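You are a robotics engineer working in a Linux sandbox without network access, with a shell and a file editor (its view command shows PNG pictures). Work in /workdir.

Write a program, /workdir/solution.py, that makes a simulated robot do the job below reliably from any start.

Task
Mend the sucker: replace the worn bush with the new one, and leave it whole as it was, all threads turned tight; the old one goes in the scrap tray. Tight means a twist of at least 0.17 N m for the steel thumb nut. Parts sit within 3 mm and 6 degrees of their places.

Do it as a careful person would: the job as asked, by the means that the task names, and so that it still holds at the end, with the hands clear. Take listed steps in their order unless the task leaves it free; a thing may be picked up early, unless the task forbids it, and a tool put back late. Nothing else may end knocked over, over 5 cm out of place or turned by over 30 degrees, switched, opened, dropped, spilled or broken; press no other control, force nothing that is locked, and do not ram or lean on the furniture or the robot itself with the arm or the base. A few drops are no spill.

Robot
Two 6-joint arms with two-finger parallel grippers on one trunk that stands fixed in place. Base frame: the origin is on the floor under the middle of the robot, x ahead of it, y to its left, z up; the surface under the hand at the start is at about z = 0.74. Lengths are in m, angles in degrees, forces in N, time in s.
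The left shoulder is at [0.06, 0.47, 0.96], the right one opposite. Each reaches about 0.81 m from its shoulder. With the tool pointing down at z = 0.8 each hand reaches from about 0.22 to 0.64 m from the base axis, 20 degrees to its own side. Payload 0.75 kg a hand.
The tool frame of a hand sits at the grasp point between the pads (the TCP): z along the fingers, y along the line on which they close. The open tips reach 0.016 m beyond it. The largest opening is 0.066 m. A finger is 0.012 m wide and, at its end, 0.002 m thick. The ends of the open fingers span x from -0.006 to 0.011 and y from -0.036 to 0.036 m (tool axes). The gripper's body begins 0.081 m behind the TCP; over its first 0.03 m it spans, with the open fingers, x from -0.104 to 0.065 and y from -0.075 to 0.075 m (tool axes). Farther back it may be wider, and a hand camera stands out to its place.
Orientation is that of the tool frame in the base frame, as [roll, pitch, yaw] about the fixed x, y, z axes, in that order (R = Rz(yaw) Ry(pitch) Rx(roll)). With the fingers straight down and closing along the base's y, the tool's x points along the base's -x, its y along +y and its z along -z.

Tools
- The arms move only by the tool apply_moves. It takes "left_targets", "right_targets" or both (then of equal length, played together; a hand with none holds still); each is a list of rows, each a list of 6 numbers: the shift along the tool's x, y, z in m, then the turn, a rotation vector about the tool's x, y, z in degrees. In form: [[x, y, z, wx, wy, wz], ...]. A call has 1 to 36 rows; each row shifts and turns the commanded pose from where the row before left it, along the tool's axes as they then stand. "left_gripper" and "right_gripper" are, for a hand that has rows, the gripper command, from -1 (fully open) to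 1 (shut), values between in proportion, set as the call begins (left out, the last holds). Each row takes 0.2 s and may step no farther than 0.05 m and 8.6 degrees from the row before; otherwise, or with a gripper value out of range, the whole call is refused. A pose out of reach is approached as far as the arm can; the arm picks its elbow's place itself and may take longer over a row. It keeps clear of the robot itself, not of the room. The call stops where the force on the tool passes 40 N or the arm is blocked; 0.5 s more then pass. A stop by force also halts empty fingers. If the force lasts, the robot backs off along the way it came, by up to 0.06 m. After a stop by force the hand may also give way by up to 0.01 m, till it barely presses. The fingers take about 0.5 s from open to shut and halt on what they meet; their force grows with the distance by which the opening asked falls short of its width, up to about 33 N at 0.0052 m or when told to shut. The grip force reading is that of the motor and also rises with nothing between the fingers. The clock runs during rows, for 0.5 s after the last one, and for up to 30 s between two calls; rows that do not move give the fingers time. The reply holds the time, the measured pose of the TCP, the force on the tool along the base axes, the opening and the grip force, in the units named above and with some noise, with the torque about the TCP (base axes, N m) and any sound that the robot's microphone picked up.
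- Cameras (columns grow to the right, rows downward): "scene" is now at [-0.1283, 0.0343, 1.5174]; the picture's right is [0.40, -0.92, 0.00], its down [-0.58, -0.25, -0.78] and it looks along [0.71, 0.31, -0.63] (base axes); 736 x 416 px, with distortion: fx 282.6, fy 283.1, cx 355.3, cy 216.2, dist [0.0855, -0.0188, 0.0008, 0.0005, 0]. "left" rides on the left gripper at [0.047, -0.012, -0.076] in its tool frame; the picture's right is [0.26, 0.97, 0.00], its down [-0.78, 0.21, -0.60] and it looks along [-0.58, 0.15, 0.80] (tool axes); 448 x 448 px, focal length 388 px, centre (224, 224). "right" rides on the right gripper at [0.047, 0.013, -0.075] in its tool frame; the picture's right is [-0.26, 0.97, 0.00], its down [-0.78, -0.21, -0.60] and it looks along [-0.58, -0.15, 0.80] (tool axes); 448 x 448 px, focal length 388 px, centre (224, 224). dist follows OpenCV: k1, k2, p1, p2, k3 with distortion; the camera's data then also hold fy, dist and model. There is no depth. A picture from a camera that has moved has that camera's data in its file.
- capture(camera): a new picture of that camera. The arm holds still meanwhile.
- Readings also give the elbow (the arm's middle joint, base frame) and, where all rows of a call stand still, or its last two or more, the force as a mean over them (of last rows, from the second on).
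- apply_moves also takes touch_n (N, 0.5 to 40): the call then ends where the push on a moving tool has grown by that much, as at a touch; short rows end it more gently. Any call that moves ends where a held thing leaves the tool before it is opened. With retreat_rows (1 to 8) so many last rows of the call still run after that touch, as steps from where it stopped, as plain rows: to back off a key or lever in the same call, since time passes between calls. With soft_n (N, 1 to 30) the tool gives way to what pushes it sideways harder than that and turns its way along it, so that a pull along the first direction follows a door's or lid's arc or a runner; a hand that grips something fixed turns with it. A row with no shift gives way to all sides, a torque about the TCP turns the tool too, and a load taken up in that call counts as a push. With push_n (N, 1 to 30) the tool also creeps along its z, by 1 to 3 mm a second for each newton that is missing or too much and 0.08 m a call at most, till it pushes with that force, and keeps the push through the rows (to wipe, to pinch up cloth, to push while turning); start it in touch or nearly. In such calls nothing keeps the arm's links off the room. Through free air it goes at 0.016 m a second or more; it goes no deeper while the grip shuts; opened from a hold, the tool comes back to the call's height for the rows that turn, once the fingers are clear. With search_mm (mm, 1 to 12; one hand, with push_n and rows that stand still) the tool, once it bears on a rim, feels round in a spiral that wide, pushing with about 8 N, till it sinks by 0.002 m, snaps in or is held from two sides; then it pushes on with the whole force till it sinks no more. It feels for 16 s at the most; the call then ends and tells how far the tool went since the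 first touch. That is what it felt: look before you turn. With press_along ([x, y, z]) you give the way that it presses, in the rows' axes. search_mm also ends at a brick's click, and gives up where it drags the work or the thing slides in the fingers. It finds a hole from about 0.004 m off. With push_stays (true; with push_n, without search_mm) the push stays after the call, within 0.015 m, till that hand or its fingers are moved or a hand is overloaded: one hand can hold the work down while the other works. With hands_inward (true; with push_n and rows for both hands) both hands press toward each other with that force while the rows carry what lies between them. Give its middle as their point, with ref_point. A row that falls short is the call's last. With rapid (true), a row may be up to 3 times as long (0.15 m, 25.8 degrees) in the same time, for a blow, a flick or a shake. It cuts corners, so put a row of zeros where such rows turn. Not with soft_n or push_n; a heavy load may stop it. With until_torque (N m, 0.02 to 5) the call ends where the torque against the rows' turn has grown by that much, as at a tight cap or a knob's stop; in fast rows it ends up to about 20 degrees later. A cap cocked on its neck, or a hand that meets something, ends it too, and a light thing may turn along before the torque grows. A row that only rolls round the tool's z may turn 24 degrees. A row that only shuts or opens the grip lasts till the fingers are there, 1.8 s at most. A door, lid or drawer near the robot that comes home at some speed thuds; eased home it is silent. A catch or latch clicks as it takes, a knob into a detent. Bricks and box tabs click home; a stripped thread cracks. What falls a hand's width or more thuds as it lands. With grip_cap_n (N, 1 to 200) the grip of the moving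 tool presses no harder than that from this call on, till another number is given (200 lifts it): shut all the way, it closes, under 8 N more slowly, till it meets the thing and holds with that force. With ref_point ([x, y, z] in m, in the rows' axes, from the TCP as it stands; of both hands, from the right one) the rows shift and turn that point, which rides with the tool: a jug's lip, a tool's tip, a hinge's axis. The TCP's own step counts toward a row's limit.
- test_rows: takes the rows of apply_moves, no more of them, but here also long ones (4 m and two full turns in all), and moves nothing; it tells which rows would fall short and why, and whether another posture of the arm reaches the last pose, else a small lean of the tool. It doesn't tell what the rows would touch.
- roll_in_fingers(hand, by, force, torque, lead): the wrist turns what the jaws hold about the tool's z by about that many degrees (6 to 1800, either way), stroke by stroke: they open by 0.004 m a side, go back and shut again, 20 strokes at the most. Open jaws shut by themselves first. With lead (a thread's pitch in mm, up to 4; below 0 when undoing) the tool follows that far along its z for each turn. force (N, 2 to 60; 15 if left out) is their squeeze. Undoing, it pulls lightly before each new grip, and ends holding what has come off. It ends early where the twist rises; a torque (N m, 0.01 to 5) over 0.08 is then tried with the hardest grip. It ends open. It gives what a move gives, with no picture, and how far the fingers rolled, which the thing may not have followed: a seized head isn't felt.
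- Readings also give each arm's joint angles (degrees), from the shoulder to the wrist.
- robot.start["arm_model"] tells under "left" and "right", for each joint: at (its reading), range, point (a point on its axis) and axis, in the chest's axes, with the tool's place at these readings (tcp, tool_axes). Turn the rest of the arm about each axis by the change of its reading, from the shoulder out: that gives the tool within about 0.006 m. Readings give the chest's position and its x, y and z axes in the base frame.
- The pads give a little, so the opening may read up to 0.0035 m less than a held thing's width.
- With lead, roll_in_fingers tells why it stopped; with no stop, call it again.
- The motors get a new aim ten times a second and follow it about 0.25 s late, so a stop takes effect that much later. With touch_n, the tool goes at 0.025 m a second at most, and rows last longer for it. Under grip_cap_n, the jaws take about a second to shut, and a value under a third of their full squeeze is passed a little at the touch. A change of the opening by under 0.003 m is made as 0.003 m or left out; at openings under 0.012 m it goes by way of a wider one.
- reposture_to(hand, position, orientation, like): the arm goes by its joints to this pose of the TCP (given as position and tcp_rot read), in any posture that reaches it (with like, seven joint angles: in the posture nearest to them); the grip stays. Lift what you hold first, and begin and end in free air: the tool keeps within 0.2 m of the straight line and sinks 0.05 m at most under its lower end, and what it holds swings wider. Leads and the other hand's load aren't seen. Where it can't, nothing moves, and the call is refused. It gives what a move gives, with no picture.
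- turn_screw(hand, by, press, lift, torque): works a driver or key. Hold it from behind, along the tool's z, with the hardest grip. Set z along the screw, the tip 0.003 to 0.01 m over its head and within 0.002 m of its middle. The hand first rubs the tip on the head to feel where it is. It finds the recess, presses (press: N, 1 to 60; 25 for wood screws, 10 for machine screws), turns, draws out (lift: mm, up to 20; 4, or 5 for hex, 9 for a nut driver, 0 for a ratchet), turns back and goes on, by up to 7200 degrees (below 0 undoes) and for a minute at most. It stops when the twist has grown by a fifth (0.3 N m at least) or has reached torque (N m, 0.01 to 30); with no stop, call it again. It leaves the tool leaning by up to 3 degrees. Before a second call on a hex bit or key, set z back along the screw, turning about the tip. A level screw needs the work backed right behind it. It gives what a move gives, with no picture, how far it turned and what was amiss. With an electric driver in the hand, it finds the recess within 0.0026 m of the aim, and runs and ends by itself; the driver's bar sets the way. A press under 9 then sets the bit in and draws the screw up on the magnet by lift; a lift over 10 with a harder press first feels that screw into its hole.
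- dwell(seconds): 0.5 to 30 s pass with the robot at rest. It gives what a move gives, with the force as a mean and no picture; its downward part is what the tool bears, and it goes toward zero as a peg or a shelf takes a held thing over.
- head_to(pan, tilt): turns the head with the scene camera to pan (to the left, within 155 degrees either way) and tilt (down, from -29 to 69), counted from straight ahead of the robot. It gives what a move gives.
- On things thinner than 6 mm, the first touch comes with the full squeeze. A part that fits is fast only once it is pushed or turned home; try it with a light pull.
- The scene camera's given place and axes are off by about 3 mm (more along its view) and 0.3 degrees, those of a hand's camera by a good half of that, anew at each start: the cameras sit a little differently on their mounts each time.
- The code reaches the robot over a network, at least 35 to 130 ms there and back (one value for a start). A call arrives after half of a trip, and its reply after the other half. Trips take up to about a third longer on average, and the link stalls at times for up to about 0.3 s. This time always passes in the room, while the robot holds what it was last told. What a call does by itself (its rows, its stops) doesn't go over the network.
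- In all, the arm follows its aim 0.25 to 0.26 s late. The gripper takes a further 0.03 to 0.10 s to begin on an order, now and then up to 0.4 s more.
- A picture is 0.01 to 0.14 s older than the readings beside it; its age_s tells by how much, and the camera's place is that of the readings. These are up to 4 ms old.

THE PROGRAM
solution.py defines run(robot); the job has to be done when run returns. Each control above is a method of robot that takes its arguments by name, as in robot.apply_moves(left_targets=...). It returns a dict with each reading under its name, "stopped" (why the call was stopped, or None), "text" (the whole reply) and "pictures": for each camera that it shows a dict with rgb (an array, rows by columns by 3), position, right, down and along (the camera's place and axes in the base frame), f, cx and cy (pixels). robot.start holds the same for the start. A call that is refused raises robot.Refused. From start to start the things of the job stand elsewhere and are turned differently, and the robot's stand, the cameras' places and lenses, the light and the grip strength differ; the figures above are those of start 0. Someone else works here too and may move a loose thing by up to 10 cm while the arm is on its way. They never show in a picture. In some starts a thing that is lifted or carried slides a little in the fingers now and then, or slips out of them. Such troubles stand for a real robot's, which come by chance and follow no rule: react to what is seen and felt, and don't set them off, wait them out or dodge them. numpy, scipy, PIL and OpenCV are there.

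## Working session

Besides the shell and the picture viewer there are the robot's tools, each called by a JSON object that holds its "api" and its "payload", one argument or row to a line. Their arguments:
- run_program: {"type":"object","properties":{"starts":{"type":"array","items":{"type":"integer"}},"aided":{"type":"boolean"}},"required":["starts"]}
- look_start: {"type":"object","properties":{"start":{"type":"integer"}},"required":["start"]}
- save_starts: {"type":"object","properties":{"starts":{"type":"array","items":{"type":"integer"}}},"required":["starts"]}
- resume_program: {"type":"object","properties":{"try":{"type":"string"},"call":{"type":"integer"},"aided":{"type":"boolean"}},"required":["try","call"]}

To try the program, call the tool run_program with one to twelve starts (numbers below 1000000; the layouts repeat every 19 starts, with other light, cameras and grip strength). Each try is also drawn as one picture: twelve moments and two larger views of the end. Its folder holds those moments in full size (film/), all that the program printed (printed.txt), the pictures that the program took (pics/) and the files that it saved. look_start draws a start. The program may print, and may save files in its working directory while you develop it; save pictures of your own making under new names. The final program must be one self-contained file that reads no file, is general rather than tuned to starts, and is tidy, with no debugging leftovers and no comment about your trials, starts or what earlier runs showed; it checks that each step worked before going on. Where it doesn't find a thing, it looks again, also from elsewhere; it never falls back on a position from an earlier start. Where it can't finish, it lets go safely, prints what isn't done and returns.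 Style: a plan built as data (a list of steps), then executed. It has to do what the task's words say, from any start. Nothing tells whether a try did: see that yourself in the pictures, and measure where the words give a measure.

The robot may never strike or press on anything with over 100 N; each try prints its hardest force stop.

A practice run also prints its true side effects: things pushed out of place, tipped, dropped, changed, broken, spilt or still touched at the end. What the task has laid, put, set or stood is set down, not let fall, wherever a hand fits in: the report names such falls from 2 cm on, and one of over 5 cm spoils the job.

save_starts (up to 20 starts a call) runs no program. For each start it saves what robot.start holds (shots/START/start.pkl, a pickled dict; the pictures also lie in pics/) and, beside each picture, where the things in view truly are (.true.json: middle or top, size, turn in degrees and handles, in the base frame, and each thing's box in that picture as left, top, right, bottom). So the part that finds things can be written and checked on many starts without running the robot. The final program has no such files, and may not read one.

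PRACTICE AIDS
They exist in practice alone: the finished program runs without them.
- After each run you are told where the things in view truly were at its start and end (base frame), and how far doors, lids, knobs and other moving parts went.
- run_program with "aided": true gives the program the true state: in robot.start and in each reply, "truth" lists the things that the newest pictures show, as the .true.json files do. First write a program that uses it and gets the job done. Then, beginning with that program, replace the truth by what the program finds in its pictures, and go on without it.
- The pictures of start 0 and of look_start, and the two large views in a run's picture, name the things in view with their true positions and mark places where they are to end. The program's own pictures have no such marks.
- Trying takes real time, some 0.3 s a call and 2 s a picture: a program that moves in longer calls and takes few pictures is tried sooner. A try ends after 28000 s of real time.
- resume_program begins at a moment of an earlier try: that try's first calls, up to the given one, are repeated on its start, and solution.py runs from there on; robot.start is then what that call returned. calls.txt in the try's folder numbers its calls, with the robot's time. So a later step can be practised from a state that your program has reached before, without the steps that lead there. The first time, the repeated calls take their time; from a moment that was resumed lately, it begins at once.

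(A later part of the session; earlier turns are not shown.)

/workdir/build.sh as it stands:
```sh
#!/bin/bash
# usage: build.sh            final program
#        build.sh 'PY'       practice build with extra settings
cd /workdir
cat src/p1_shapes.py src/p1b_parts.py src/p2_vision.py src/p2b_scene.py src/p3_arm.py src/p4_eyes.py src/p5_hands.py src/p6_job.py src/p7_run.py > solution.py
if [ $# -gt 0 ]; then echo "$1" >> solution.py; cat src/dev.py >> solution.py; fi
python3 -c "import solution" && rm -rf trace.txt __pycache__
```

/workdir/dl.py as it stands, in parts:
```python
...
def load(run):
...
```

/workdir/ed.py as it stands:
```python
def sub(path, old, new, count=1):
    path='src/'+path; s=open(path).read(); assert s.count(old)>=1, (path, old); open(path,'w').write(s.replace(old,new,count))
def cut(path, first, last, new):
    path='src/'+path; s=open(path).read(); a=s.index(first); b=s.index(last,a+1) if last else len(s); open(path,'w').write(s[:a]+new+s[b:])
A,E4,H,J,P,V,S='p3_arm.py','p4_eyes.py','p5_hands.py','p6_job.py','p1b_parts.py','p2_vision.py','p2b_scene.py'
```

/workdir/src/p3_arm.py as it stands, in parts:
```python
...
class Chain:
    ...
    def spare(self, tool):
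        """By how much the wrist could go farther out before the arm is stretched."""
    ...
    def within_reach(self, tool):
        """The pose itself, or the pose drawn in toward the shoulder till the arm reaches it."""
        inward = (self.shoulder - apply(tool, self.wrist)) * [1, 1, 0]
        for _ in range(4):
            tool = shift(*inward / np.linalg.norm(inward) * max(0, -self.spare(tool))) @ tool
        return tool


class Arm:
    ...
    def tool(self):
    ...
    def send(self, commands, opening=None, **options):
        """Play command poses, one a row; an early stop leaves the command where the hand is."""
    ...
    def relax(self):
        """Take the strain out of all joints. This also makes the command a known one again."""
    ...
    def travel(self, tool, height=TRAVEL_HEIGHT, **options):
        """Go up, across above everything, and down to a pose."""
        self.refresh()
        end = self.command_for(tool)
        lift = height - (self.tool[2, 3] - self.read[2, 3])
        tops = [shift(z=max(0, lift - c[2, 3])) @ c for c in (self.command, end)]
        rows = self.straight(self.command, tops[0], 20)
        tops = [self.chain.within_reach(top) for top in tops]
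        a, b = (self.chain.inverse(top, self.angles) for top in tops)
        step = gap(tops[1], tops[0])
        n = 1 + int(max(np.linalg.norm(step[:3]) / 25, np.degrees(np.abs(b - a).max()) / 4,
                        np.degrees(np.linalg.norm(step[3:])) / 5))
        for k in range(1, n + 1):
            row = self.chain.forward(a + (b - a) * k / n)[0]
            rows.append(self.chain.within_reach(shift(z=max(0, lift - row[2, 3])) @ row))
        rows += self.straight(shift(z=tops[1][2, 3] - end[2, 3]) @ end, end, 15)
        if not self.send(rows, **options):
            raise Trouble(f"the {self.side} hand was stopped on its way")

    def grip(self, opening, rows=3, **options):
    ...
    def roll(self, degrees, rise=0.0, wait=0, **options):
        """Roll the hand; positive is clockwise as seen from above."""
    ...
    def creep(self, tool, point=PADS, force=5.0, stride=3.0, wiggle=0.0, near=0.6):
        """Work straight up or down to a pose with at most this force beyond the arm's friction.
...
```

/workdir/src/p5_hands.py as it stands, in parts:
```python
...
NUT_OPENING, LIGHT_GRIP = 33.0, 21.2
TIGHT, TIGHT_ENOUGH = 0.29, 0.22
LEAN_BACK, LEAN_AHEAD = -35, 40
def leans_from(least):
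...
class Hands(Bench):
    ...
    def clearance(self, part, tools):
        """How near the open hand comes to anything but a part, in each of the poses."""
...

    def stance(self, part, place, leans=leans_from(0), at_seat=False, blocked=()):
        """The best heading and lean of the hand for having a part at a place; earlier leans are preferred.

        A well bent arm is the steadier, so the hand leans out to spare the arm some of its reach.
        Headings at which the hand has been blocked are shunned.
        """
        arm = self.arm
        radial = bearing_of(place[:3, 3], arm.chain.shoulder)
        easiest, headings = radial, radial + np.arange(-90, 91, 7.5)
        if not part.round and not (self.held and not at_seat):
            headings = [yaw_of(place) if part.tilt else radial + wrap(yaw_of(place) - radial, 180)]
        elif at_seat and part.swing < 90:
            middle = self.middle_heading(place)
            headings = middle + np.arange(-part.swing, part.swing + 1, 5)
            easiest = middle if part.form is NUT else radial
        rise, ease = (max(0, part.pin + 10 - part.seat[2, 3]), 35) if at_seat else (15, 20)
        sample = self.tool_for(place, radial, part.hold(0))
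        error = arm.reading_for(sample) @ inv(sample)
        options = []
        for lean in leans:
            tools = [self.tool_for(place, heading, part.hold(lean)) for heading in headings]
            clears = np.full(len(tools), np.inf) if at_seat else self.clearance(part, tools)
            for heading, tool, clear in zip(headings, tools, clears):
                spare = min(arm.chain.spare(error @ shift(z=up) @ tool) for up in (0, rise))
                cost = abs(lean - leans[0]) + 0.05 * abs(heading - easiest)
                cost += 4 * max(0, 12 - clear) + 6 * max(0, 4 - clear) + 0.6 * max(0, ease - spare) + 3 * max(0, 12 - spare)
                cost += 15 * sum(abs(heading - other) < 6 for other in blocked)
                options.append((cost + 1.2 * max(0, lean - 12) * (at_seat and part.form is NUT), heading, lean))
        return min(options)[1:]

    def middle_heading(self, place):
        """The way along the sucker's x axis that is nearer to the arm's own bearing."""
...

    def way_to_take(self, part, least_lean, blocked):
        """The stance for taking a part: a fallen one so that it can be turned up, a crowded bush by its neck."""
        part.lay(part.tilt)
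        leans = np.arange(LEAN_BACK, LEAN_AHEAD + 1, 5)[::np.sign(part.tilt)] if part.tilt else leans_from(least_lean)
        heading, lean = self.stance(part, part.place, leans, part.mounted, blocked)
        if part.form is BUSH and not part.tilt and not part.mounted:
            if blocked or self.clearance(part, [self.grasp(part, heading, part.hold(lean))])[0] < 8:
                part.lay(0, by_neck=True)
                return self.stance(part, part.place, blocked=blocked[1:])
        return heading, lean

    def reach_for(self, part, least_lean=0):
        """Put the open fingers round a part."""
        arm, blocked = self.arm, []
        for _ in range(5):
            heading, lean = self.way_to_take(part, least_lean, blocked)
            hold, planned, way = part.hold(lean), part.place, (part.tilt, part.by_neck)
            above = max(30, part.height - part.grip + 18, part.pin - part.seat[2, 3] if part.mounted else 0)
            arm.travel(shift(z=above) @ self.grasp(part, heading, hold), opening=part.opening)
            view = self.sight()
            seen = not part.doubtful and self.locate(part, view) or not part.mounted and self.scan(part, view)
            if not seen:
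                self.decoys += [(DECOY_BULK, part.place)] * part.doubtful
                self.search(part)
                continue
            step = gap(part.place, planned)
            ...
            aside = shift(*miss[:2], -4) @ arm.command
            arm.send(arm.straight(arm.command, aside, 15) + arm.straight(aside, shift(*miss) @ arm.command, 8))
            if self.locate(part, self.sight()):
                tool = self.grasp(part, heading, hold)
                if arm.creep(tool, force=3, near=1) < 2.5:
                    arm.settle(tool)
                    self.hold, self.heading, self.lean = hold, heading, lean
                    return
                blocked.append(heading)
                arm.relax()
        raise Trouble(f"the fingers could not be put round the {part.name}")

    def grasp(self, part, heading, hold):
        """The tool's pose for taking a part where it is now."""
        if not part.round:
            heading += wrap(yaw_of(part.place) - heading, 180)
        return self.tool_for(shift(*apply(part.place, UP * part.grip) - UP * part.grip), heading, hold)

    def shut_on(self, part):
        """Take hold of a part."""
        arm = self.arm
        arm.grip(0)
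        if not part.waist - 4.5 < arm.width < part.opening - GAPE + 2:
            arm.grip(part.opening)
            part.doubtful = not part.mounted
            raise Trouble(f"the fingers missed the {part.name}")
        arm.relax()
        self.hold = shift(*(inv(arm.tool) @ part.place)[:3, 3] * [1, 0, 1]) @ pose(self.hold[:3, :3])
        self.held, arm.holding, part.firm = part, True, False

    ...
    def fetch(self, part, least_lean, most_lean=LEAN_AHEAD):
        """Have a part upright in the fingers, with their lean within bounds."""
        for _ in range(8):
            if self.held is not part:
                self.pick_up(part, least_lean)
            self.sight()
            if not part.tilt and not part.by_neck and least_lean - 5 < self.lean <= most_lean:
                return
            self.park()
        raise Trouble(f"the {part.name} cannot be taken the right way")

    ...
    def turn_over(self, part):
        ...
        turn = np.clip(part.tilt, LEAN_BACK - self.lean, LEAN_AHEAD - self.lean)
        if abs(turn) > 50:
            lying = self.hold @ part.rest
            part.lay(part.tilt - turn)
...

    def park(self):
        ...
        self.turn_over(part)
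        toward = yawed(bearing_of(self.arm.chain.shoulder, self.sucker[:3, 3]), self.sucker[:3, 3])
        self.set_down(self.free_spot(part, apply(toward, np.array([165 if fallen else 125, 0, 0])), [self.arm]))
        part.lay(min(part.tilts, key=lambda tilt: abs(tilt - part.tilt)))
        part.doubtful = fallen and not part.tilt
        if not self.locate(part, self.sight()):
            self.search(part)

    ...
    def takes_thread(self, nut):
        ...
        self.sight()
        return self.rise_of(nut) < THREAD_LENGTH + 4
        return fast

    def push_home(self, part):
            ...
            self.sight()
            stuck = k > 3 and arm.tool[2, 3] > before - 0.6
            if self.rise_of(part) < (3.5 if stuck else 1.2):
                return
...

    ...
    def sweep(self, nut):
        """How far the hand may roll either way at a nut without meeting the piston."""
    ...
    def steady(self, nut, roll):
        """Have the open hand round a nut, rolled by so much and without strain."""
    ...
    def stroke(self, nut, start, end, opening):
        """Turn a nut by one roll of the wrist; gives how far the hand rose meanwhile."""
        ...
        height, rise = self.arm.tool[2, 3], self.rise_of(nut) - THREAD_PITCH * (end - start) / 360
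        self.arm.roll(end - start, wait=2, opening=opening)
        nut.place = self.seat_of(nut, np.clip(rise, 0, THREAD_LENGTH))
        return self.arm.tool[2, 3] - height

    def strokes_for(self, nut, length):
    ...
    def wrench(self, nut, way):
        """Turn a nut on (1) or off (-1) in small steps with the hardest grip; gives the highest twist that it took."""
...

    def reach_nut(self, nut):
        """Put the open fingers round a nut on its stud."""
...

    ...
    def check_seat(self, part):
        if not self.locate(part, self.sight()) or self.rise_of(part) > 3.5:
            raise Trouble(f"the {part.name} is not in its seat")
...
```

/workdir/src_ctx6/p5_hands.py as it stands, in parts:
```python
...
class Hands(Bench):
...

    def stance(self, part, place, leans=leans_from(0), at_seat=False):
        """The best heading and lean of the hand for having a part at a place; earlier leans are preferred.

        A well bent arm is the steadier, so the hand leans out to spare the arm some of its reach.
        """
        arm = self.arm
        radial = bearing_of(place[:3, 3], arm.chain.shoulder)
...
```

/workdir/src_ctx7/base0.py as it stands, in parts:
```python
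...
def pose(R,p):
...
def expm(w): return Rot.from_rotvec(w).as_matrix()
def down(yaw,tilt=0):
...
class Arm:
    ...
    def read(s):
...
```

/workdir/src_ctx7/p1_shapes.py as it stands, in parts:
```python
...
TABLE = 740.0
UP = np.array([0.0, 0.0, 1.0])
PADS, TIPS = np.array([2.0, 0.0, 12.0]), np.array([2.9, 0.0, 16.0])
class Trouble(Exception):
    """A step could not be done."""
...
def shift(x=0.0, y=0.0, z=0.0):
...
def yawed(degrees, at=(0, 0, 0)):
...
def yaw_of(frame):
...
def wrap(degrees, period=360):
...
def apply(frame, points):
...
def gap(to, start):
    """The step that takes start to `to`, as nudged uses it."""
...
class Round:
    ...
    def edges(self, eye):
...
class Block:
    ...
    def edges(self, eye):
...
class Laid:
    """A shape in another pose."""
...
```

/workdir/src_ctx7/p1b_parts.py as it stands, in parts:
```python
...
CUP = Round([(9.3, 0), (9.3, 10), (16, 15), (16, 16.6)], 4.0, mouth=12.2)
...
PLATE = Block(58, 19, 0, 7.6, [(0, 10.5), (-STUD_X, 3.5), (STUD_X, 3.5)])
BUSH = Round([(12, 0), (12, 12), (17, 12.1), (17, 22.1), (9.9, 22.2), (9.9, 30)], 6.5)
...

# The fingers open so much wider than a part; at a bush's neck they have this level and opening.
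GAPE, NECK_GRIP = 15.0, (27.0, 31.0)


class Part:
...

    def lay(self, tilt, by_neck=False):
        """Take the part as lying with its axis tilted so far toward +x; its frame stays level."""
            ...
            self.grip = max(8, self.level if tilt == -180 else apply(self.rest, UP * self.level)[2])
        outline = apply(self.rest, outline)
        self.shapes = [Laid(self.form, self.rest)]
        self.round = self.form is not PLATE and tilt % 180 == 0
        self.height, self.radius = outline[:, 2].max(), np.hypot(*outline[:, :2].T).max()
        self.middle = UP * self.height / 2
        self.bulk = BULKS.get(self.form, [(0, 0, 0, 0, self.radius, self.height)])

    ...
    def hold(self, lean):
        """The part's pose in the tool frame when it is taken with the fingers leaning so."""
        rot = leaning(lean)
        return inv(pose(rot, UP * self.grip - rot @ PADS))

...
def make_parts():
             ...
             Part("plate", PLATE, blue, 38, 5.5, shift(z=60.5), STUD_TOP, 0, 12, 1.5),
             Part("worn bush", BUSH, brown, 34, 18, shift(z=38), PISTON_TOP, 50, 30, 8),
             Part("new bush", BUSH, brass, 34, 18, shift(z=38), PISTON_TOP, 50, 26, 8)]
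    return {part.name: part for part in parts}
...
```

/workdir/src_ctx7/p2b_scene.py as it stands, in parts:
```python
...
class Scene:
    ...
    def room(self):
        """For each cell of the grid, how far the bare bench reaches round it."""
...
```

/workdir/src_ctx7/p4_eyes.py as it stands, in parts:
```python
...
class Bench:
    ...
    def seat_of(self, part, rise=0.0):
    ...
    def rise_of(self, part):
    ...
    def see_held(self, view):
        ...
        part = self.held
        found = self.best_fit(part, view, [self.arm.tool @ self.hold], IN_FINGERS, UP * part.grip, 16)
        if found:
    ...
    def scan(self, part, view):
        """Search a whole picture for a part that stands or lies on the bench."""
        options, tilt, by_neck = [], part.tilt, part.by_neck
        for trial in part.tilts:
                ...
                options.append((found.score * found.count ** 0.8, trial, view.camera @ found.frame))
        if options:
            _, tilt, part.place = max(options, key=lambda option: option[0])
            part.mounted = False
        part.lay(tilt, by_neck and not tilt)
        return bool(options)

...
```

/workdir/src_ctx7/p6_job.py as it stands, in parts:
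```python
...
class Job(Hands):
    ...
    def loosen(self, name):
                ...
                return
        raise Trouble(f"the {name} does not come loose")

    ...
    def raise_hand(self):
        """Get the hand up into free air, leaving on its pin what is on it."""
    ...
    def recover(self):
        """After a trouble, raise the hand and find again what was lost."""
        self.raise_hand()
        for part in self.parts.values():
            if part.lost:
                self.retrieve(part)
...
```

```bash
cd /workdir && python3 - <<'E'
from ed import *
sub(H,'''        return fast
''','')
sub(H,'arm.width < part.opening - GAPE + 2:','arm.width < part.width + (4 if part.crowded else 1.5):')
# crowded grips
sub(P,'''# The fingers open so much wider than a part; at a bush's neck they have this level and opening.
GAPE, NECK_GRIP = 15.0, (27.0, 31.0)
''','''# The fingers open so much wider than a part. A crowded bush is taken by its neck, a crowded plate near an end.
GAPE, NECK_LEVEL, NECK_OPENING, PLATE_END = 15.0, 27.0, 31.0, 42.0
''')
cut(P,'''    def lay(self, tilt, by_neck=False):''','''        outline = apply(self.rest, outline)''','''    def lay(self, tilt, crowded=0):
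        """Take the part as lying with its axis tilted so far toward +x; its frame stays level.

        A crowded part is gripped in any way that will get it out; the sign tells the plate's end.
        """
        form = self.form
        outline = np.vstack(form.edges(np.array([50.0, 0, 1000])))[:, :3]
        self.tilt, self.rest, self.crowded = tilt, np.eye(4), crowded
        self.grip, self.opening, self.waist = UP * self.level, self.width + GAPE, self.width
        if tilt:
            turn = pose(expm([0, np.radians(tilt), 0])) @ shift(z=-self.level)
            self.rest = shift(z=-apply(turn, outline)[:, 2].min()) @ turn
            self.grip = UP * max(8, self.level if tilt == -180 else apply(self.rest, self.grip)[2])
        elif crowded and form is BUSH:
            self.grip, self.opening = UP * NECK_LEVEL, NECK_OPENING
        if form is PLATE:
            self.grip[0] = PLATE_END * crowded
        elif crowded or form is CUP:
            self.waist = min(2 * form.r.min(), form.z[-1])
''')
sub(P,'self.round = self.form is not PLATE and tilt % 180 == 0','self.round = form is not PLATE and (tilt % 180 == 0 or bool(crowded))')
sub(P,'''        self.shapes = [Laid(self.form, self.rest)]''','''        self.shapes = [Laid(form, self.rest)]''')
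sub(P,'BULKS.get(self.form,','BULKS.get(form,')
sub(P,'pose(rot, UP * self.grip - rot @ PADS)','pose(rot, self.grip - rot @ PADS)')
sub(P,'BUSH, brown, 34, 18,','BUSH, brown, 34, 19.5,')
sub(P,'BUSH, brass, 34, 18,','BUSH, brass, 34, 19.5,')
sub(E4,'IN_FINGERS, UP * part.grip, 16)','IN_FINGERS, part.grip, 16)')
sub(E4,'options, tilt, by_neck = [], part.tilt, part.by_neck','options, way = [], (part.tilt, part.crowded)')
sub(E4,'''        if options:
            _, tilt, part.place = max(options, key=lambda option: option[0])
            part.mounted = False
        part.lay(tilt, by_neck and not tilt)
''','''        if options:
            _, tilt, part.place = max(options, key=lambda option: option[0])
            way, part.mounted = way if tilt == way[0] else (tilt,), False
        part.lay(*way)
''')
cut(H,'''    def way_to_take(''','''    def reach_for(''','''    def way_to_take(self, part, least_lean, blocked):
        """The stance for taking a part: a fallen one so that it can be turned up, a crowded one as there is room."""
        leans = np.arange(LEAN_BACK, LEAN_AHEAD + 1, 5)[::np.sign(part.tilt)] if part.tilt else leans_from(least_lean)
        ways = (0, 1, -1) if part.form is PLATE else (0, 1) if part.form is BUSH or part.tilt % 180 else (0,)
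        options = []
        for crowded in (0,) if part.mounted else ways:
            part.lay(part.tilt, crowded)
            shunned = [heading for way, heading in blocked if way == crowded]
            cost, heading, lean = self.stances(part, part.place, leans_from(0) if crowded else leans, part.mounted, shunned)
            options.append((cost + 30 * abs(crowded), crowded, heading, lean))
        _, crowded, heading, lean = min(options)
        part.lay(part.tilt, crowded)
        return heading, lean

''')
sub(H,'(part.tilt, part.by_neck)','(part.tilt, part.crowded)',5)
sub(H,'part.height - part.grip + 18','part.height - part.grip[2] + 18')
sub(H,'blocked.append(heading)','blocked.append((part.crowded, heading))')
sub(H,'''shift(*apply(part.place, UP * part.grip) - UP * part.grip), heading, hold)''','''shift(*apply(part.place, UP * part.grip[2]) - UP * part.grip[2]), heading, hold)''')
sub(H,'not part.by_neck and least_lean','not part.crowded and least_lean')
sub(H,'''        if abs(turn) > 50:''','''        if abs(turn) > 50 and not part.crowded:''')
sub(H,'''        part.lay(min(part.tilts, key=lambda tilt: abs(tilt - part.tilt)))
        part.doubtful = fallen and not part.tilt
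''','''        part.lay(min(part.tilts, key=lambda tilt: abs(tilt - part.tilt)))
        part.doubtful = fallen
''')
# stance split
sub(H,'''    def stance(self, part, place, leans=leans_from(0), at_seat=False, blocked=()):
        """The best heading and lean of the hand for having a part at a place; earlier leans are preferred.
''','''    def stance(self, part, place, leans=leans_from(0), at_seat=False):
        return self.stances(part, place, leans, at_seat)[1:]

    def stances(self, part, place, leans, at_seat, blocked=()):
        """The cost, heading and lean of the best way to have a part at a place; earlier leans are preferred.
''')
sub(H,'''        return min(options)[1:]

    def middle''','''        return min(options)

    def middle''')
sub(H,'radial + np.arange(-90, 91, 7.5)','radial + np.arange(-150, 151, 7.5)')
sub(H,'''cost = abs(lean - leans[0]) + 0.05 * abs(heading - easiest)''','''cost = abs(lean - leans[0]) + 0.05 * abs(heading - easiest) + 0.3 * max(0, abs(heading - radial) - 90)''')
sub(H,'cost += 15 * sum(','cost += 25 * sum(')
import re
s=open('src/p5_hands.py').read().replace('self.stances(','self.best_stance(').replace('def stances(','def best_stance(');open('src/p5_hands.py','w').write(s)
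E
grep -n "by_neck" src/*.py t2*.py; cat t22.py
```

```text
from dl import *
exec(open('src/p4_eyes.py').read())
start=pickle.load(open('shots/7/start.pkl','rb'));ch=Chain(start,'left')
S=yawed(-90,(540,170,TABLE));parts=make_parts();p=parts['new bush']
obst=[(BODY_BULK,S),(BULKS[PISTON],S@shift(z=16))]
for xy in ((31,56),(51,61),(64,65)):
  for grip,op in ((18,49),(27,30)):
    p.grip=grip;place=S@shift(*xy);print(xy,grip)
    hs=np.arange(-80,31,10)
    print('    ',*[f'{h:7d}' for h in hs])
    for lean in range(10,36,4):
        row=[]
        for h in hs:
            tool=yawed(h,place[:3,3])@inv(p.hold(lean))
            row.append(f"{distance_to(apply(tool,hand_points(op,np.array([47,-12]))),obst).min():3.0f}/{ch.spare(tool):3.0f}")
        print(f'{lean:4d}',*row)
```

```bash
cd /workdir && python3 - <<'E'
from ed import *
sub(H,'headings = [yaw_of(place) if part.tilt else radial + wrap(yaw_of(place) - radial, 180)]','headings = radial + wrap(yaw_of(place) + np.array([0] if part.tilt else [0, 180]) - radial)')
sub(H,''' + 0.3 * max(0, abs(heading - radial) - 90)
''','''
                cost += 0.2 * max(0, abs(heading - radial) - 90) + 10 * max(0, abs(heading - radial) - 150)
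''')
sub(A,'''        step = gap(tops[1], tops[0])
''','''        b[5] = wrap(b[5], 2 * np.pi)
        step = gap(tops[1], tops[0])
''')
sub(J,'''        self.raise_hand()
        for part in self.parts.values():''','''        self.raise_hand()
        self.decoys = []
        for part in self.parts.values():''')
# loosening
cut(J,'''        for _ in range(4):
            nut.place = self.seat_of(nut)''','''        raise Trouble(f"the {name} does not come loose")''','''        for number in range(10):
            twist = self.wrench(nut, -1)
            if twist < LOOSE:
                for _ in range(4):
                    self.stroke(nut, self.sweep(nut), -self.sweep(nut), 0)
                return
            if number >= 2 or number and twist >= TIGHT:
                self.ease(nut)
''')
sub(H,'TIGHT, TIGHT_ENOUGH = 0.29, 0.22','TIGHT, TIGHT_ENOUGH, LOOSE = 0.29, 0.22, 0.15')
sub(H,'''    def reach_nut(self, nut):''','''    def ease(self, nut):
        """Turn a stuck nut off with the fingertips pressing the plate down."""
        arm = self.arm
        self.steady(nut, 20)
        arm.creep(shift(z=-10) @ arm.tool, force=8)
        arm.grip(0)
        arm.send([arm.command @ yawed(-3 * k) for k in range(1, 11)])
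        arm.relax()
        arm.grip(NUT_OPENING)

    def reach_nut(self, nut):''')
sub(H,'''        self.arm.roll(end - start, wait=2, opening=opening)
''','''        self.arm.roll(end - start, wait=2, opening=opening)
        if self.arm.width < nut.width - 4.5 or np.hypot(*(apply(self.arm.tool, PADS) - nut.place[:3, 3])[:2]) > 9:
            raise Trouble(f"the fingers have come off the {nut.name}")
''')
sub(H,'''            stuck = k > 3 and arm.tool[2, 3] > before - 0.6
            if self.rise_of(part) < (3.5 if stuck else 1.2):''','''            stuck = k > 2 and arm.tool[2, 3] > before - 1
            if self.rise_of(part) < (5 if stuck else 1.2):''')
sub(H,'or self.rise_of(part) > 3.5:','or self.rise_of(part) > (2 if part.form in (BUSH, PLATE) else 3.5):')
E
cat > t23.py <<'E'
import sys,pickle,json,glob,time
src=''.join(open(f'src/{n}.py').read() for n in 'p1_shapes p1b_parts p2_vision p2b_scene p3_arm p4_eyes p5_hands p6_job'.split());exec(src)
class R: pass
def job(k,xy=(540,170),yaw=-90):
    r=R();r.start=pickle.load(open(f'shots/{k}/start.pkl','rb'));J=Job(r);J.sucker=yawed(yaw,(*xy,TABLE))
    p=J.piston;p.place=J.seat_of(p);p.mounted=True
    return J
if __name__=='__main__':
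    J=job(7);p=J.parts['new bush']
    def show(p):
        t=time.time();h,l=J.way_to_take(p,3,[]);tool=J.grasp(p,h,p.hold(l))
        return f"c{p.crowded} h{h:.0f} l{l} cl{min(99,J.clearance(p,[tool])[0]):.0f} sp{J.arm.chain.spare(tool):.0f}"
    for xy in ((31,56),(51,61),(64,65),(95,81),(-31,104)):
        p.lay(0);p.place=J.sucker@shift(*xy);t=time.time();print(xy,show(p),round(time.time()-t,2))
    for xy in ((7,64),(0,45),(30,45),(0,-45),(30,-50),(100,0)):
        row=[]
        for yaw in (-110,-80,-56,-20,10,40):
            p.lay(67);p.place=yawed(yaw,apply(J.sucker,np.array([*xy,0.])));row.append(show(p))
        print(xy,' | '.join(row))
    p.place=None;p=J.parts['plate']
    for xy in ((0,60),(0,-60),(40,-80)):
        row=[]
        for yaw in (-110,-90,-70):
            p.lay(0);p.place=yawed(yaw,apply(J.sucker,np.array([*xy,0.])));row.append(show(p))
        print(xy,' | '.join(row))
E
python3 t23.py
```

```text
(31, 56) c0 h-17 l15 cl2 sp16 1.05
(51, 61) c0 h-18 l18 cl8 sp11 1.03
(64, 65) c0 h-4 l27 cl8 sp16 1.2
(95, 81) c0 h-13 l39 cl13 sp18 1.07
(-31, 104) c0 h-25 l18 cl15 sp15 1.11
(7, 64) c1 h8 l15 cl7 sp11 | c1 h8 l15 cl7 sp11 | c1 h8 l15 cl7 sp11 | c1 h8 l15 cl7 sp11 | c1 h8 l15 cl7 sp11 | c1 h8 l15 cl7 sp11
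(0, 45) c1 h0 l12 cl1 sp27 | c1 h0 l12 cl1 sp27 | c1 h0 l12 cl1 sp27 | c1 h0 l12 cl1 sp27 | c1 h0 l12 cl1 sp27 | c1 h0 l12 cl1 sp27
(30, 45) c1 h-2 l15 cl-4 sp20 | c1 h-2 l15 cl-4 sp20 | c1 h-2 l15 cl-4 sp20 | c1 h-2 l15 cl-4 sp20 | c1 h-2 l15 cl-4 sp20 | c1 h-2 l15 cl-4 sp20
(0, -45) c1 h3 l15 cl11 sp107 | c1 h3 l15 cl11 sp107 | c1 h3 l15 cl11 sp107 | c1 h3 l15 cl11 sp107 | c1 h3 l15 cl11 sp107 | c1 h3 l15 cl11 sp107
(30, -50) c1 h15 l15 cl10 sp83 | c1 h15 l15 cl10 sp83 | c1 h15 l15 cl10 sp83 | c1 h15 l15 cl10 sp83 | c1 h15 l15 cl10 sp83 | c1 h15 l15 cl10 sp83
(100, 0) c1 h-85 l18 cl10 sp13 | c1 h-85 l18 cl10 sp13 | c1 h-85 l18 cl10 sp13 | c1 h-85 l18 cl10 sp13 | c1 h-85 l18 cl10 sp13 | c1 h-85 l18 cl10 sp13
(0, 60) c-1 h-110 l21 cl4 sp-20 | c-1 h-90 l21 cl-8 sp20 | c1 h-70 l27 cl-7 sp9
(0, -60) c-1 h70 l24 cl5 sp26 | c0 h-90 l3 cl-9 sp82 | c-1 h-70 l39 cl10 sp186
(40, -80) c1 h-110 l0 cl28 sp52 | c0 h-90 l3 cl8 sp74 | c0 h-70 l3 cl4 sp76
```

```bash
cd /workdir && python3 - <<'E'
from ed import *
sub(H,'cost + 30 * abs(crowded)','cost + (35 if part.tilt else 15) * abs(crowded)')
sub(H,'165 if fallen else 125','215 if fallen else 125')
E
python3 t23.py | head -5; rm -rf runs/029* runs/03[0-7]*; ./build.sh 'TRIES=4'
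```

```text
(31, 56) c1 h-9 l15 cl6 sp15 1.11
(51, 61) c1 h-10 l21 cl11 sp18 1.19
(64, 65) c1 h-34 l21 cl11 sp14 1.21
(95, 81) c0 h-13 l39 cl13 sp18 1.22
(-31, 104) c0 h-25 l18 cl15 sp15 1.21
```

{"api": "run_program", "payload": {
  "starts": [1,2,4,5,6,8,9,12,13,14,16,18],
  "aided": true
}}

```text
start 1: the program ran to its end; ended at 1365 s after 1034 calls; force stops 1, the hardest at 40 N; side effects: none; picture: runs/047_start1/film.png
truly, at the start (base frame, m): new bush middle [0.515, 0.053, 0.755], turned 96.0 degrees; blue cover plate middle [0.54, 0.17, 0.804], turned -90.0 degrees; steel thumb nut middle [0.54, 0.215, 0.814], turned -90.0 degrees; steel thumb nut middle [0.54, 0.125, 0.814], turned -90.0 degrees; red sucker cup middle [0.54, 0.17, 0.847], turned -90.0 degrees; scrap tray top [0.27, -0.11, 0.744], turned -101.0 degrees; scrap tray middle [0.27, -0.11, 0.752], turned -101.0 degrees
truly, at the end (base frame, m): sucker piston middle [0.54, 0.17, 0.802], turned -89.0 degrees; new bush middle [0.54, 0.17, 0.793], turned 129.0 degrees; blue cover plate middle [0.539, 0.171, 0.804], turned -90.0 degrees; white spacer ring middle [0.54, 0.169, 0.832], turned -94.0 degrees; steel thumb nut middle [0.54, 0.215, 0.814], turned 5.0 degrees; steel thumb nut middle [0.54, 0.125, 0.814], turned 40.0 degrees; red sucker cup middle [0.54, 0.17, 0.847], turned -90.0 degrees; worn bush middle [0.277, -0.105, 0.759], turned -117.0 degrees; scrap tray top [0.27, -0.11, 0.744], turned -101.0 degrees; scrap tray middle [0.27, -0.11, 0.752], turned -101.0 degrees
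[584] put on plate: the plate is not in its seat
[606] put on plate: the plate is not in its seat
The sucker is mended, and the worn bush is in the scrap tray.

calls 1034 pictures 114 real 1429 clock 1364.8

start 2: the program ran to its end; ended at 1211 s after 880 calls; force stops 0; side effects: none; picture: runs/047_start2/film.png
truly, at the start (base frame, m): new bush middle [0.337, 0.218, 0.755], turned -172.0 degrees; blue cover plate middle [0.509, 0.255, 0.804], turned -45.0 degrees; steel thumb nut middle [0.477, 0.286, 0.814], turned -45.0 degrees; steel thumb nut middle [0.541, 0.223, 0.814], turned -45.0 degrees; red sucker cup middle [0.509, 0.255, 0.847], turned -45.0 degrees; scrap tray top [0.516, -0.134, 0.744], turned -56.0 degrees; scrap tray middle [0.516, -0.134, 0.752], turned -56.0 degrees; leaflet middle [0.746, 0.383, 0.873], turned -57.0 degrees
truly, at the end (base frame, m): sucker piston middle [0.509, 0.255, 0.802], turned -33.0 degrees; new bush middle [0.509, 0.254, 0.793], turned -157.0 degrees; blue cover plate middle [0.51, 0.255, 0.804], turned -45.0 degrees; white spacer ring middle [0.509, 0.255, 0.832], turned -43.0 degrees; steel thumb nut middle [0.477, 0.286, 0.814], turned 25.0 degrees; steel thumb nut middle [0.541, 0.223, 0.814], turned 24.0 degrees; red sucker cup middle [0.509, 0.255, 0.847], turned -37.0 degrees; worn bush middle [0.514, -0.135, 0.759], turned -100.0 degrees; scrap tray top [0.516, -0.134, 0.744], turned -56.0 degrees; scrap tray middle [0.516, -0.134, 0.752], turned -56.0 degrees; leaflet middle [0.746, 0.383, 0.873], turned -57.0 degrees
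The sucker is mended, and the worn bush is in the scrap tray.

calls 880 pictures 111 real 1292 clock 1211.2

start 4: the program ran to its end; ended at 1395 s after 939 calls; force stops 0; side effects: none; picture: runs/047_start4/film.png
truly, at the start (base frame, m): new bush middle [0.662, 0.236, 0.755], turned -79.0 degrees; blue cover plate middle [0.54, 0.17, 0.804], turned -90.0 degrees; steel thumb nut middle [0.54, 0.215, 0.814], turned -90.0 degrees; steel thumb nut middle [0.54, 0.125, 0.814], turned -90.0 degrees; red sucker cup middle [0.54, 0.17, 0.847], turned -90.0 degrees; scrap tray top [0.27, -0.11, 0.744], turned -101.0 degrees; scrap tray middle [0.27, -0.11, 0.752], turned -101.0 degrees
truly, at the end (base frame, m): sucker piston middle [0.54, 0.17, 0.802], turned -86.0 degrees; new bush middle [0.54, 0.17, 0.793], turned -98.0 degrees; blue cover plate middle [0.54, 0.17, 0.804], turned -90.0 degrees; white spacer ring middle [0.541, 0.17, 0.832], turned -90.0 degrees; steel thumb nut middle [0.54, 0.215, 0.814], turned 7.0 degrees; steel thumb nut middle [0.54, 0.125, 0.814], turned 77.0 degrees; red sucker cup middle [0.54, 0.17, 0.847], turned -90.0 degrees; worn bush middle [0.27, -0.106, 0.759], turned -119.0 degrees; scrap tray top [0.27, -0.11, 0.744], turned -101.0 degrees; scrap tray middle [0.27, -0.11, 0.752], turned -101.0 degrees
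The sucker is mended, and the worn bush is in the scrap tray.

calls 939 pictures 104 real 1427 clock 1395.0

start 5: the program ran to its end; ended at 1346 s after 936 calls; force stops 0; side effects: none; picture: runs/047_start5/film.png
truly, at the start (base frame, m): sucker piston middle [0.54, 0.17, 0.802], turned -90.0 degrees; new bush middle [0.608, 0.408, 0.755], turned 48.0 degrees; blue cover plate middle [0.54, 0.17, 0.804], turned -90.0 degrees; white spacer ring middle [0.54, 0.17, 0.832], turned -90.0 degrees; steel thumb nut middle [0.54, 0.215, 0.814], turned -90.0 degrees; steel thumb nut middle [0.54, 0.125, 0.814], turned -90.0 degrees; red sucker cup middle [0.54, 0.17, 0.847], turned -90.0 degrees; worn bush middle [0.54, 0.17, 0.793], turned -90.0 degrees; scrap tray top [0.27, -0.11, 0.744], turned -101.0 degrees; scrap tray middle [0.27, -0.11, 0.752], turned -101.0 degrees
truly, at the end (base frame, m): sucker piston middle [0.54, 0.17, 0.802], turned -91.0 degrees; new bush middle [0.541, 0.17, 0.793], turned 16.0 degrees; blue cover plate middle [0.54, 0.17, 0.804], turned -90.0 degrees; white spacer ring middle [0.541, 0.17, 0.832], turned -90.0 degrees; steel thumb nut middle [0.54, 0.215, 0.814], turned 9.0 degrees; steel thumb nut middle [0.54, 0.125, 0.814], turned -49.0 degrees; red sucker cup middle [0.54, 0.17, 0.847], turned -88.0 degrees; worn bush middle [0.27, -0.102, 0.759], turned -116.0 degrees; scrap tray top [0.27, -0.11, 0.744], turned -101.0 degrees; scrap tray middle [0.27, -0.11, 0.752], turned -101.0 degrees
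[373] scrap worn bush: the part has left the fingers
The sucker is mended, and the worn bush is in the scrap tray.

calls 936 pictures 101 real 1418 clock 1346.2

start 6: the program ran to its end; ended at 1307 s after 929 calls; force stops 0; side effects: none; picture: runs/047_start6/film.png
truly, at the start (base frame, m): new bush middle [0.599, 0.261, 0.755], turned -88.0 degrees; blue cover plate middle [0.54, 0.17, 0.804], turned -90.0 degrees; steel thumb nut middle [0.54, 0.215, 0.814], turned -90.0 degrees; steel thumb nut middle [0.54, 0.125, 0.814], turned -90.0 degrees; red sucker cup middle [0.54, 0.17, 0.847], turned -90.0 degrees; scrap tray top [0.27, -0.11, 0.744], turned -101.0 degrees; scrap tray middle [0.27, -0.11, 0.752], turned -101.0 degrees
truly, at the end (base frame, m): sucker piston middle [0.54, 0.17, 0.802], turned -87.0 degrees; new bush middle [0.541, 0.17, 0.793], turned -116.0 degrees; blue cover plate middle [0.54, 0.17, 0.804], turned -90.0 degrees; white spacer ring middle [0.541, 0.17, 0.832], turned -86.0 degrees; steel thumb nut middle [0.54, 0.215, 0.814], turned 7.0 degrees; steel thumb nut middle [0.54, 0.125, 0.814], turned -4.0 degrees; red sucker cup middle [0.54, 0.17, 0.847], turned -90.0 degrees; worn bush middle [0.269, -0.106, 0.759], turned -114.0 degrees; scrap tray top [0.27, -0.11, 0.744], turned -101.0 degrees; scrap tray middle [0.27, -0.11, 0.752], turned -101.0 degrees
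The sucker is mended, and the worn bush is in the scrap tray.

calls 929 pictures 99 real 1420 clock 1306.6

start 8: the program ran to its end; ended at 1355 s after 981 calls; force stops 0; side effects: none; picture: runs/047_start8/film.png
truly, at the start (base frame, m): sucker piston middle [0.54, 0.12, 0.802], turned -90.0 degrees; new bush middle [0.472, 0.1, 0.755], turned 139.0 degrees; blue cover plate middle [0.54, 0.12, 0.804], turned -90.0 degrees; white spacer ring middle [0.54, 0.12, 0.832], turned -90.0 degrees; steel thumb nut middle [0.54, 0.165, 0.814], turned -90.0 degrees; steel thumb nut middle [0.54, 0.075, 0.814], turned -90.0 degrees; red sucker cup middle [0.54, 0.12, 0.847], turned -90.0 degrees; worn bush middle [0.54, 0.12, 0.793], turned -90.0 degrees; scrap tray top [0.27, -0.16, 0.744], turned -101.0 degrees; scrap tray middle [0.27, -0.16, 0.752], turned -101.0 degrees
truly, at the end (base frame, m): sucker piston middle [0.54, 0.12, 0.803], turned -94.0 degrees; new bush middle [0.54, 0.12, 0.793], turned 135.0 degrees; blue cover plate middle [0.54, 0.12, 0.804], turned -90.0 degrees; white spacer ring middle [0.54, 0.12, 0.832], turned -89.0 degrees; steel thumb nut middle [0.54, 0.165, 0.814], turned -21.0 degrees; steel thumb nut middle [0.54, 0.075, 0.814], turned 73.0 degrees; red sucker cup middle [0.539, 0.12, 0.847], turned -89.0 degrees; worn bush middle [0.265, -0.153, 0.759], turned -108.0 degrees; scrap tray top [0.27, -0.16, 0.744], turned -101.0 degrees; scrap tray middle [0.27, -0.16, 0.752], turned -101.0 degrees
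The sucker is mended, and the worn bush is in the scrap tray.

calls 981 pictures 105 real 1411 clock 1355.4

start 9: the program ran to its end; ended at 1396 s after 1037 calls; force stops 1, the hardest at 40 N; side effects: none; picture: runs/047_start9/film.png
truly, at the start (base frame, m): sucker piston middle [0.58, 0.255, 0.802], turned -45.0 degrees; new bush middle [0.372, 0.324, 0.755], turned 66.0 degrees; blue cover plate middle [0.58, 0.255, 0.804], turned -45.0 degrees; white spacer ring middle [0.58, 0.255, 0.832], turned -45.0 degrees; steel thumb nut middle [0.548, 0.286, 0.814], turned -45.0 degrees; steel thumb nut middle [0.612, 0.223, 0.814], turned -45.0 degrees; red sucker cup middle [0.58, 0.255, 0.847], turned -45.0 degrees; worn bush middle [0.58, 0.255, 0.793], turned -45.0 degrees; scrap tray top [0.587, -0.134, 0.744], turned -56.0 degrees; scrap tray middle [0.587, -0.134, 0.752], turned -56.0 degrees
truly, at the end (base frame, m): sucker piston middle [0.58, 0.255, 0.802], turned -38.0 degrees; new bush middle [0.58, 0.255, 0.793], turned 63.0 degrees; blue cover plate middle [0.579, 0.255, 0.804], turned -45.0 degrees; white spacer ring middle [0.58, 0.255, 0.832], turned -47.0 degrees; steel thumb nut middle [0.548, 0.286, 0.814], turned 54.0 degrees; steel thumb nut middle [0.612, 0.223, 0.814], turned 41.0 degrees; red sucker cup middle [0.58, 0.255, 0.847], turned -46.0 degrees; worn bush middle [0.591, -0.135, 0.759], turned -114.0 degrees; scrap tray top [0.587, -0.134, 0.744], turned -56.0 degrees; scrap tray middle [0.587, -0.134, 0.752], turned -56.0 degrees
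[35] take off cup: the cup does not come off
[560] put on plate: the plate is not in its seat
[583] put on plate: the plate is not in its seat
[604] put on plate: the plate is not in its seat
The sucker is mended, and the worn bush is in the scrap tray.

calls 1037 pictures 131 real 1514 clock 1396.3

start 12: the program ran to its end; ended at 1460 s after 1065 calls; force stops 2, the hardest at 40 N; side effects: none; picture: runs/047_start12/film.png
truly, at the start (base frame, m): new bush middle [0.555, 0.252, 0.755], turned 111.0 degrees; blue cover plate middle [0.54, 0.12, 0.804], turned -90.0 degrees; white spacer ring middle [0.54, 0.12, 0.832], turned -90.0 degrees; steel thumb nut middle [0.54, 0.165, 0.814], turned -90.0 degrees; steel thumb nut middle [0.54, 0.075, 0.814], turned -90.0 degrees; red sucker cup middle [0.54, 0.12, 0.847], turned -90.0 degrees; worn bush middle [0.54, 0.12, 0.793], turned -90.0 degrees; scrap tray top [0.27, -0.16, 0.744], turned -101.0 degrees; scrap tray middle [0.27, -0.16, 0.752], turned -101.0 degrees
truly, at the end (base frame, m): sucker piston middle [0.54, 0.12, 0.802], turned -96.0 degrees; new bush middle [0.54, 0.12, 0.793], turned 109.0 degrees; blue cover plate middle [0.539, 0.12, 0.804], turned -90.0 degrees; white spacer ring middle [0.54, 0.12, 0.832], turned -92.0 degrees; steel thumb nut middle [0.54, 0.165, 0.814], turned -22.0 degrees; steel thumb nut middle [0.54, 0.075, 0.814], turned 45.0 degrees; red sucker cup middle [0.54, 0.12, 0.847], turned -88.0 degrees; worn bush middle [0.267, -0.157, 0.759], turned -107.0 degrees; scrap tray top [0.27, -0.16, 0.744], turned -101.0 degrees; scrap tray middle [0.27, -0.16, 0.752], turned -101.0 degrees
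[40] take off cup: the cup does not come off
The sucker is mended, and the worn bush is in the scrap tray.

calls 1065 pictures 113 real 1505 clock 1459.5

start 13: the program ran to its end; ended at 1013 s after 643 calls; force stops 0; side effects: lifter nut1 on the floor; picture: runs/047_start13/film.png
truly, at the start (base frame, m): new bush middle [0.492, 0.171, 0.755], turned -142.0 degrees; blue cover plate middle [0.59, 0.22, 0.804], turned -90.0 degrees; steel thumb nut middle [0.59, 0.265, 0.814], turned -90.0 degrees; steel thumb nut middle [0.59, 0.175, 0.814], turned -90.0 degrees; red sucker cup middle [0.59, 0.22, 0.847], turned -90.0 degrees; worn bush middle [0.59, 0.22, 0.793], turned -90.0 degrees; scrap tray top [0.32, -0.06, 0.744], turned -101.0 degrees; scrap tray middle [0.32, -0.06, 0.752], turned -101.0 degrees
truly, at the end (base frame, m): sucker piston middle [0.59, 0.219, 0.803], turned -95.0 degrees; new bush middle [0.59, 0.22, 0.793], turned -147.0 degrees; blue cover plate middle [0.591, 0.22, 0.804], turned -90.0 degrees; white spacer ring middle [0.426, 0.24, 0.746], turned -98.0 degrees; steel thumb nut middle [0.414, 0.303, 0.746], turned -13.0 degrees; red sucker cup middle [0.479, 0.278, 0.748], turned -89.0 degrees; worn bush middle [0.323, -0.059, 0.759], turned -109.0 degrees; scrap tray top [0.32, -0.06, 0.744], turned -101.0 degrees; scrap tray middle [0.32, -0.06, 0.752], turned -101.0 degrees
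[397] unscrew second nut: the fingers have come off the second nut
[427] unscrew second nut: the fingers could not be put round the second nut
[618] screw on second nut: the left hand has been forced off its way
[625] screw on second nut: the left hand has been forced off its way
[632] screw on second nut: the left hand has been forced off its way
[639] screw on second nut: the left hand has been forced off its way
Not done: screw on second nut, screw on first nut, tighten second nut, tighten first nut, put on ring, snap on cup, stand clear

calls 643 pictures 78 real 1126 clock 1012.5

start 14: the program ran to its end; ended at 1273 s after 952 calls; force stops 0; side effects: none; picture: runs/047_start14/film.png
truly, at the start (base frame, m): new bush middle [0.331, 0.201, 0.755], turned -157.0 degrees; blue cover plate middle [0.509, 0.255, 0.804], turned -45.0 degrees; steel thumb nut middle [0.477, 0.286, 0.814], turned -45.0 degrees; steel thumb nut middle [0.541, 0.223, 0.814], turned -45.0 degrees; red sucker cup middle [0.509, 0.255, 0.847], turned -45.0 degrees; scrap tray top [0.516, -0.134, 0.744], turned -56.0 degrees; scrap tray middle [0.516, -0.134, 0.752], turned -56.0 degrees; leaflet middle [0.726, 0.406, 0.873], turned -46.0 degrees
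truly, at the end (base frame, m): sucker piston middle [0.509, 0.255, 0.802], turned -38.0 degrees; new bush middle [0.509, 0.255, 0.793], turned -135.0 degrees; blue cover plate middle [0.509, 0.254, 0.804], turned -44.0 degrees; white spacer ring middle [0.509, 0.255, 0.832], turned -45.0 degrees; steel thumb nut middle [0.477, 0.286, 0.814], turned 56.0 degrees; steel thumb nut middle [0.541, 0.223, 0.814], turned 92.0 degrees; red sucker cup middle [0.509, 0.255, 0.847], turned -44.0 degrees; worn bush middle [0.511, -0.143, 0.759], turned -101.0 degrees; scrap tray top [0.516, -0.134, 0.744], turned -56.0 degrees; scrap tray middle [0.516, -0.134, 0.752], turned -56.0 degrees; leaflet middle [0.726, 0.406, 0.873], turned -46.0 degrees
[495] put on plate: the part has left the fingers
[547] put on plate: the plate is not in its seat
The sucker is mended, and the worn bush is in the scrap tray.

calls 952 pictures 119 real 1345 clock 1273.4

start 16: the program ran to its end; ended at 1957 s after 1273 calls; force stops 1, the hardest at 40 N; side effects: none; picture: runs/047_start16/film.png
truly, at the start (base frame, m): sucker piston middle [0.54, 0.12, 0.802], turned -90.0 degrees; new bush middle [0.457, 0.131, 0.755], turned 26.0 degrees; blue cover plate middle [0.54, 0.12, 0.804], turned -90.0 degrees; white spacer ring middle [0.54, 0.12, 0.832], turned -90.0 degrees; steel thumb nut middle [0.54, 0.165, 0.814], turned -90.0 degrees; steel thumb nut middle [0.54, 0.075, 0.814], turned -90.0 degrees; red sucker cup middle [0.54, 0.12, 0.847], turned -90.0 degrees; worn bush middle [0.54, 0.12, 0.793], turned -90.0 degrees; scrap tray top [0.27, -0.16, 0.744], turned -101.0 degrees; scrap tray middle [0.27, -0.16, 0.752], turned -101.0 degrees
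truly, at the end (base frame, m): sucker piston middle [0.54, 0.119, 0.802], turned -93.0 degrees; new bush middle [0.54, 0.119, 0.793], turned 37.0 degrees; blue cover plate middle [0.54, 0.12, 0.804], turned -90.0 degrees; white spacer ring middle [0.54, 0.119, 0.832], turned -89.0 degrees; steel thumb nut middle [0.54, 0.165, 0.814], turned 35.0 degrees; steel thumb nut middle [0.54, 0.075, 0.814], turned 45.0 degrees; red sucker cup middle [0.54, 0.119, 0.847], turned -91.0 degrees; worn bush middle [0.266, -0.159, 0.759], turned -155.0 degrees; scrap tray top [0.27, -0.16, 0.744], turned -101.0 degrees; scrap tray middle [0.27, -0.16, 0.752], turned -101.0 degrees
[561] take off plate: the plate does not come off
The sucker is mended, and the worn bush is in the scrap tray.

calls 1273 pictures 114 real 2121 clock 1956.9

start 18: the program ran to its end; ended at 1031 s after 676 calls; force stops 2, the hardest at 40 N; side effects: none; picture: runs/047_start18/film.png
truly, at the start (base frame, m): sucker piston middle [0.54, 0.17, 0.802], turned -90.0 degrees; new bush middle [0.609, 0.305, 0.755], turned 20.0 degrees; blue cover plate middle [0.54, 0.17, 0.804], turned -90.0 degrees; white spacer ring middle [0.54, 0.17, 0.832], turned -90.0 degrees; steel thumb nut middle [0.54, 0.215, 0.814], turned -90.0 degrees; steel thumb nut middle [0.54, 0.125, 0.814], turned -90.0 degrees; red sucker cup middle [0.54, 0.17, 0.847], turned -90.0 degrees; worn bush middle [0.54, 0.17, 0.793], turned -90.0 degrees; scrap tray top [0.27, -0.11, 0.744], turned -101.0 degrees; scrap tray middle [0.27, -0.11, 0.752], turned -101.0 degrees
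truly, at the end (base frame, m): sucker piston middle [0.54, 0.17, 0.803], turned -79.0 degrees; new bush middle [0.54, 0.17, 0.793], turned -2.0 degrees; blue cover plate middle [0.54, 0.169, 0.804], turned -90.0 degrees; white spacer ring middle [0.451, 0.295, 0.746], turned -83.0 degrees; steel thumb nut middle [0.38, 0.283, 0.746], turned 73.0 degrees; steel thumb nut middle [0.297, 0.179, 0.746], turned 93.0 degrees; red sucker cup middle [0.426, 0.232, 0.748], turned -91.0 degrees; worn bush middle [0.277, -0.112, 0.759], turned -105.0 degrees; scrap tray top [0.27, -0.11, 0.744], turned -101.0 degrees; scrap tray middle [0.27, -0.11, 0.752], turned -101.0 degrees
[37] take off cup: the cup does not come off
[416] scrap worn bush: the worn bush does not come off
[604] screw on second nut: the part has left the fingers
[647] screw on second nut: the fingers could not be put round the second nut
[665] screw on second nut: the left hand has been forced off its way
[672] screw on second nut: the left hand has been forced off its way
Not done: screw on second nut, screw on first nut, tighten second nut, tighten first nut, put on ring, snap on cup, stand clear

calls 676 pictures 94 real 1201 clock 1030.8
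```

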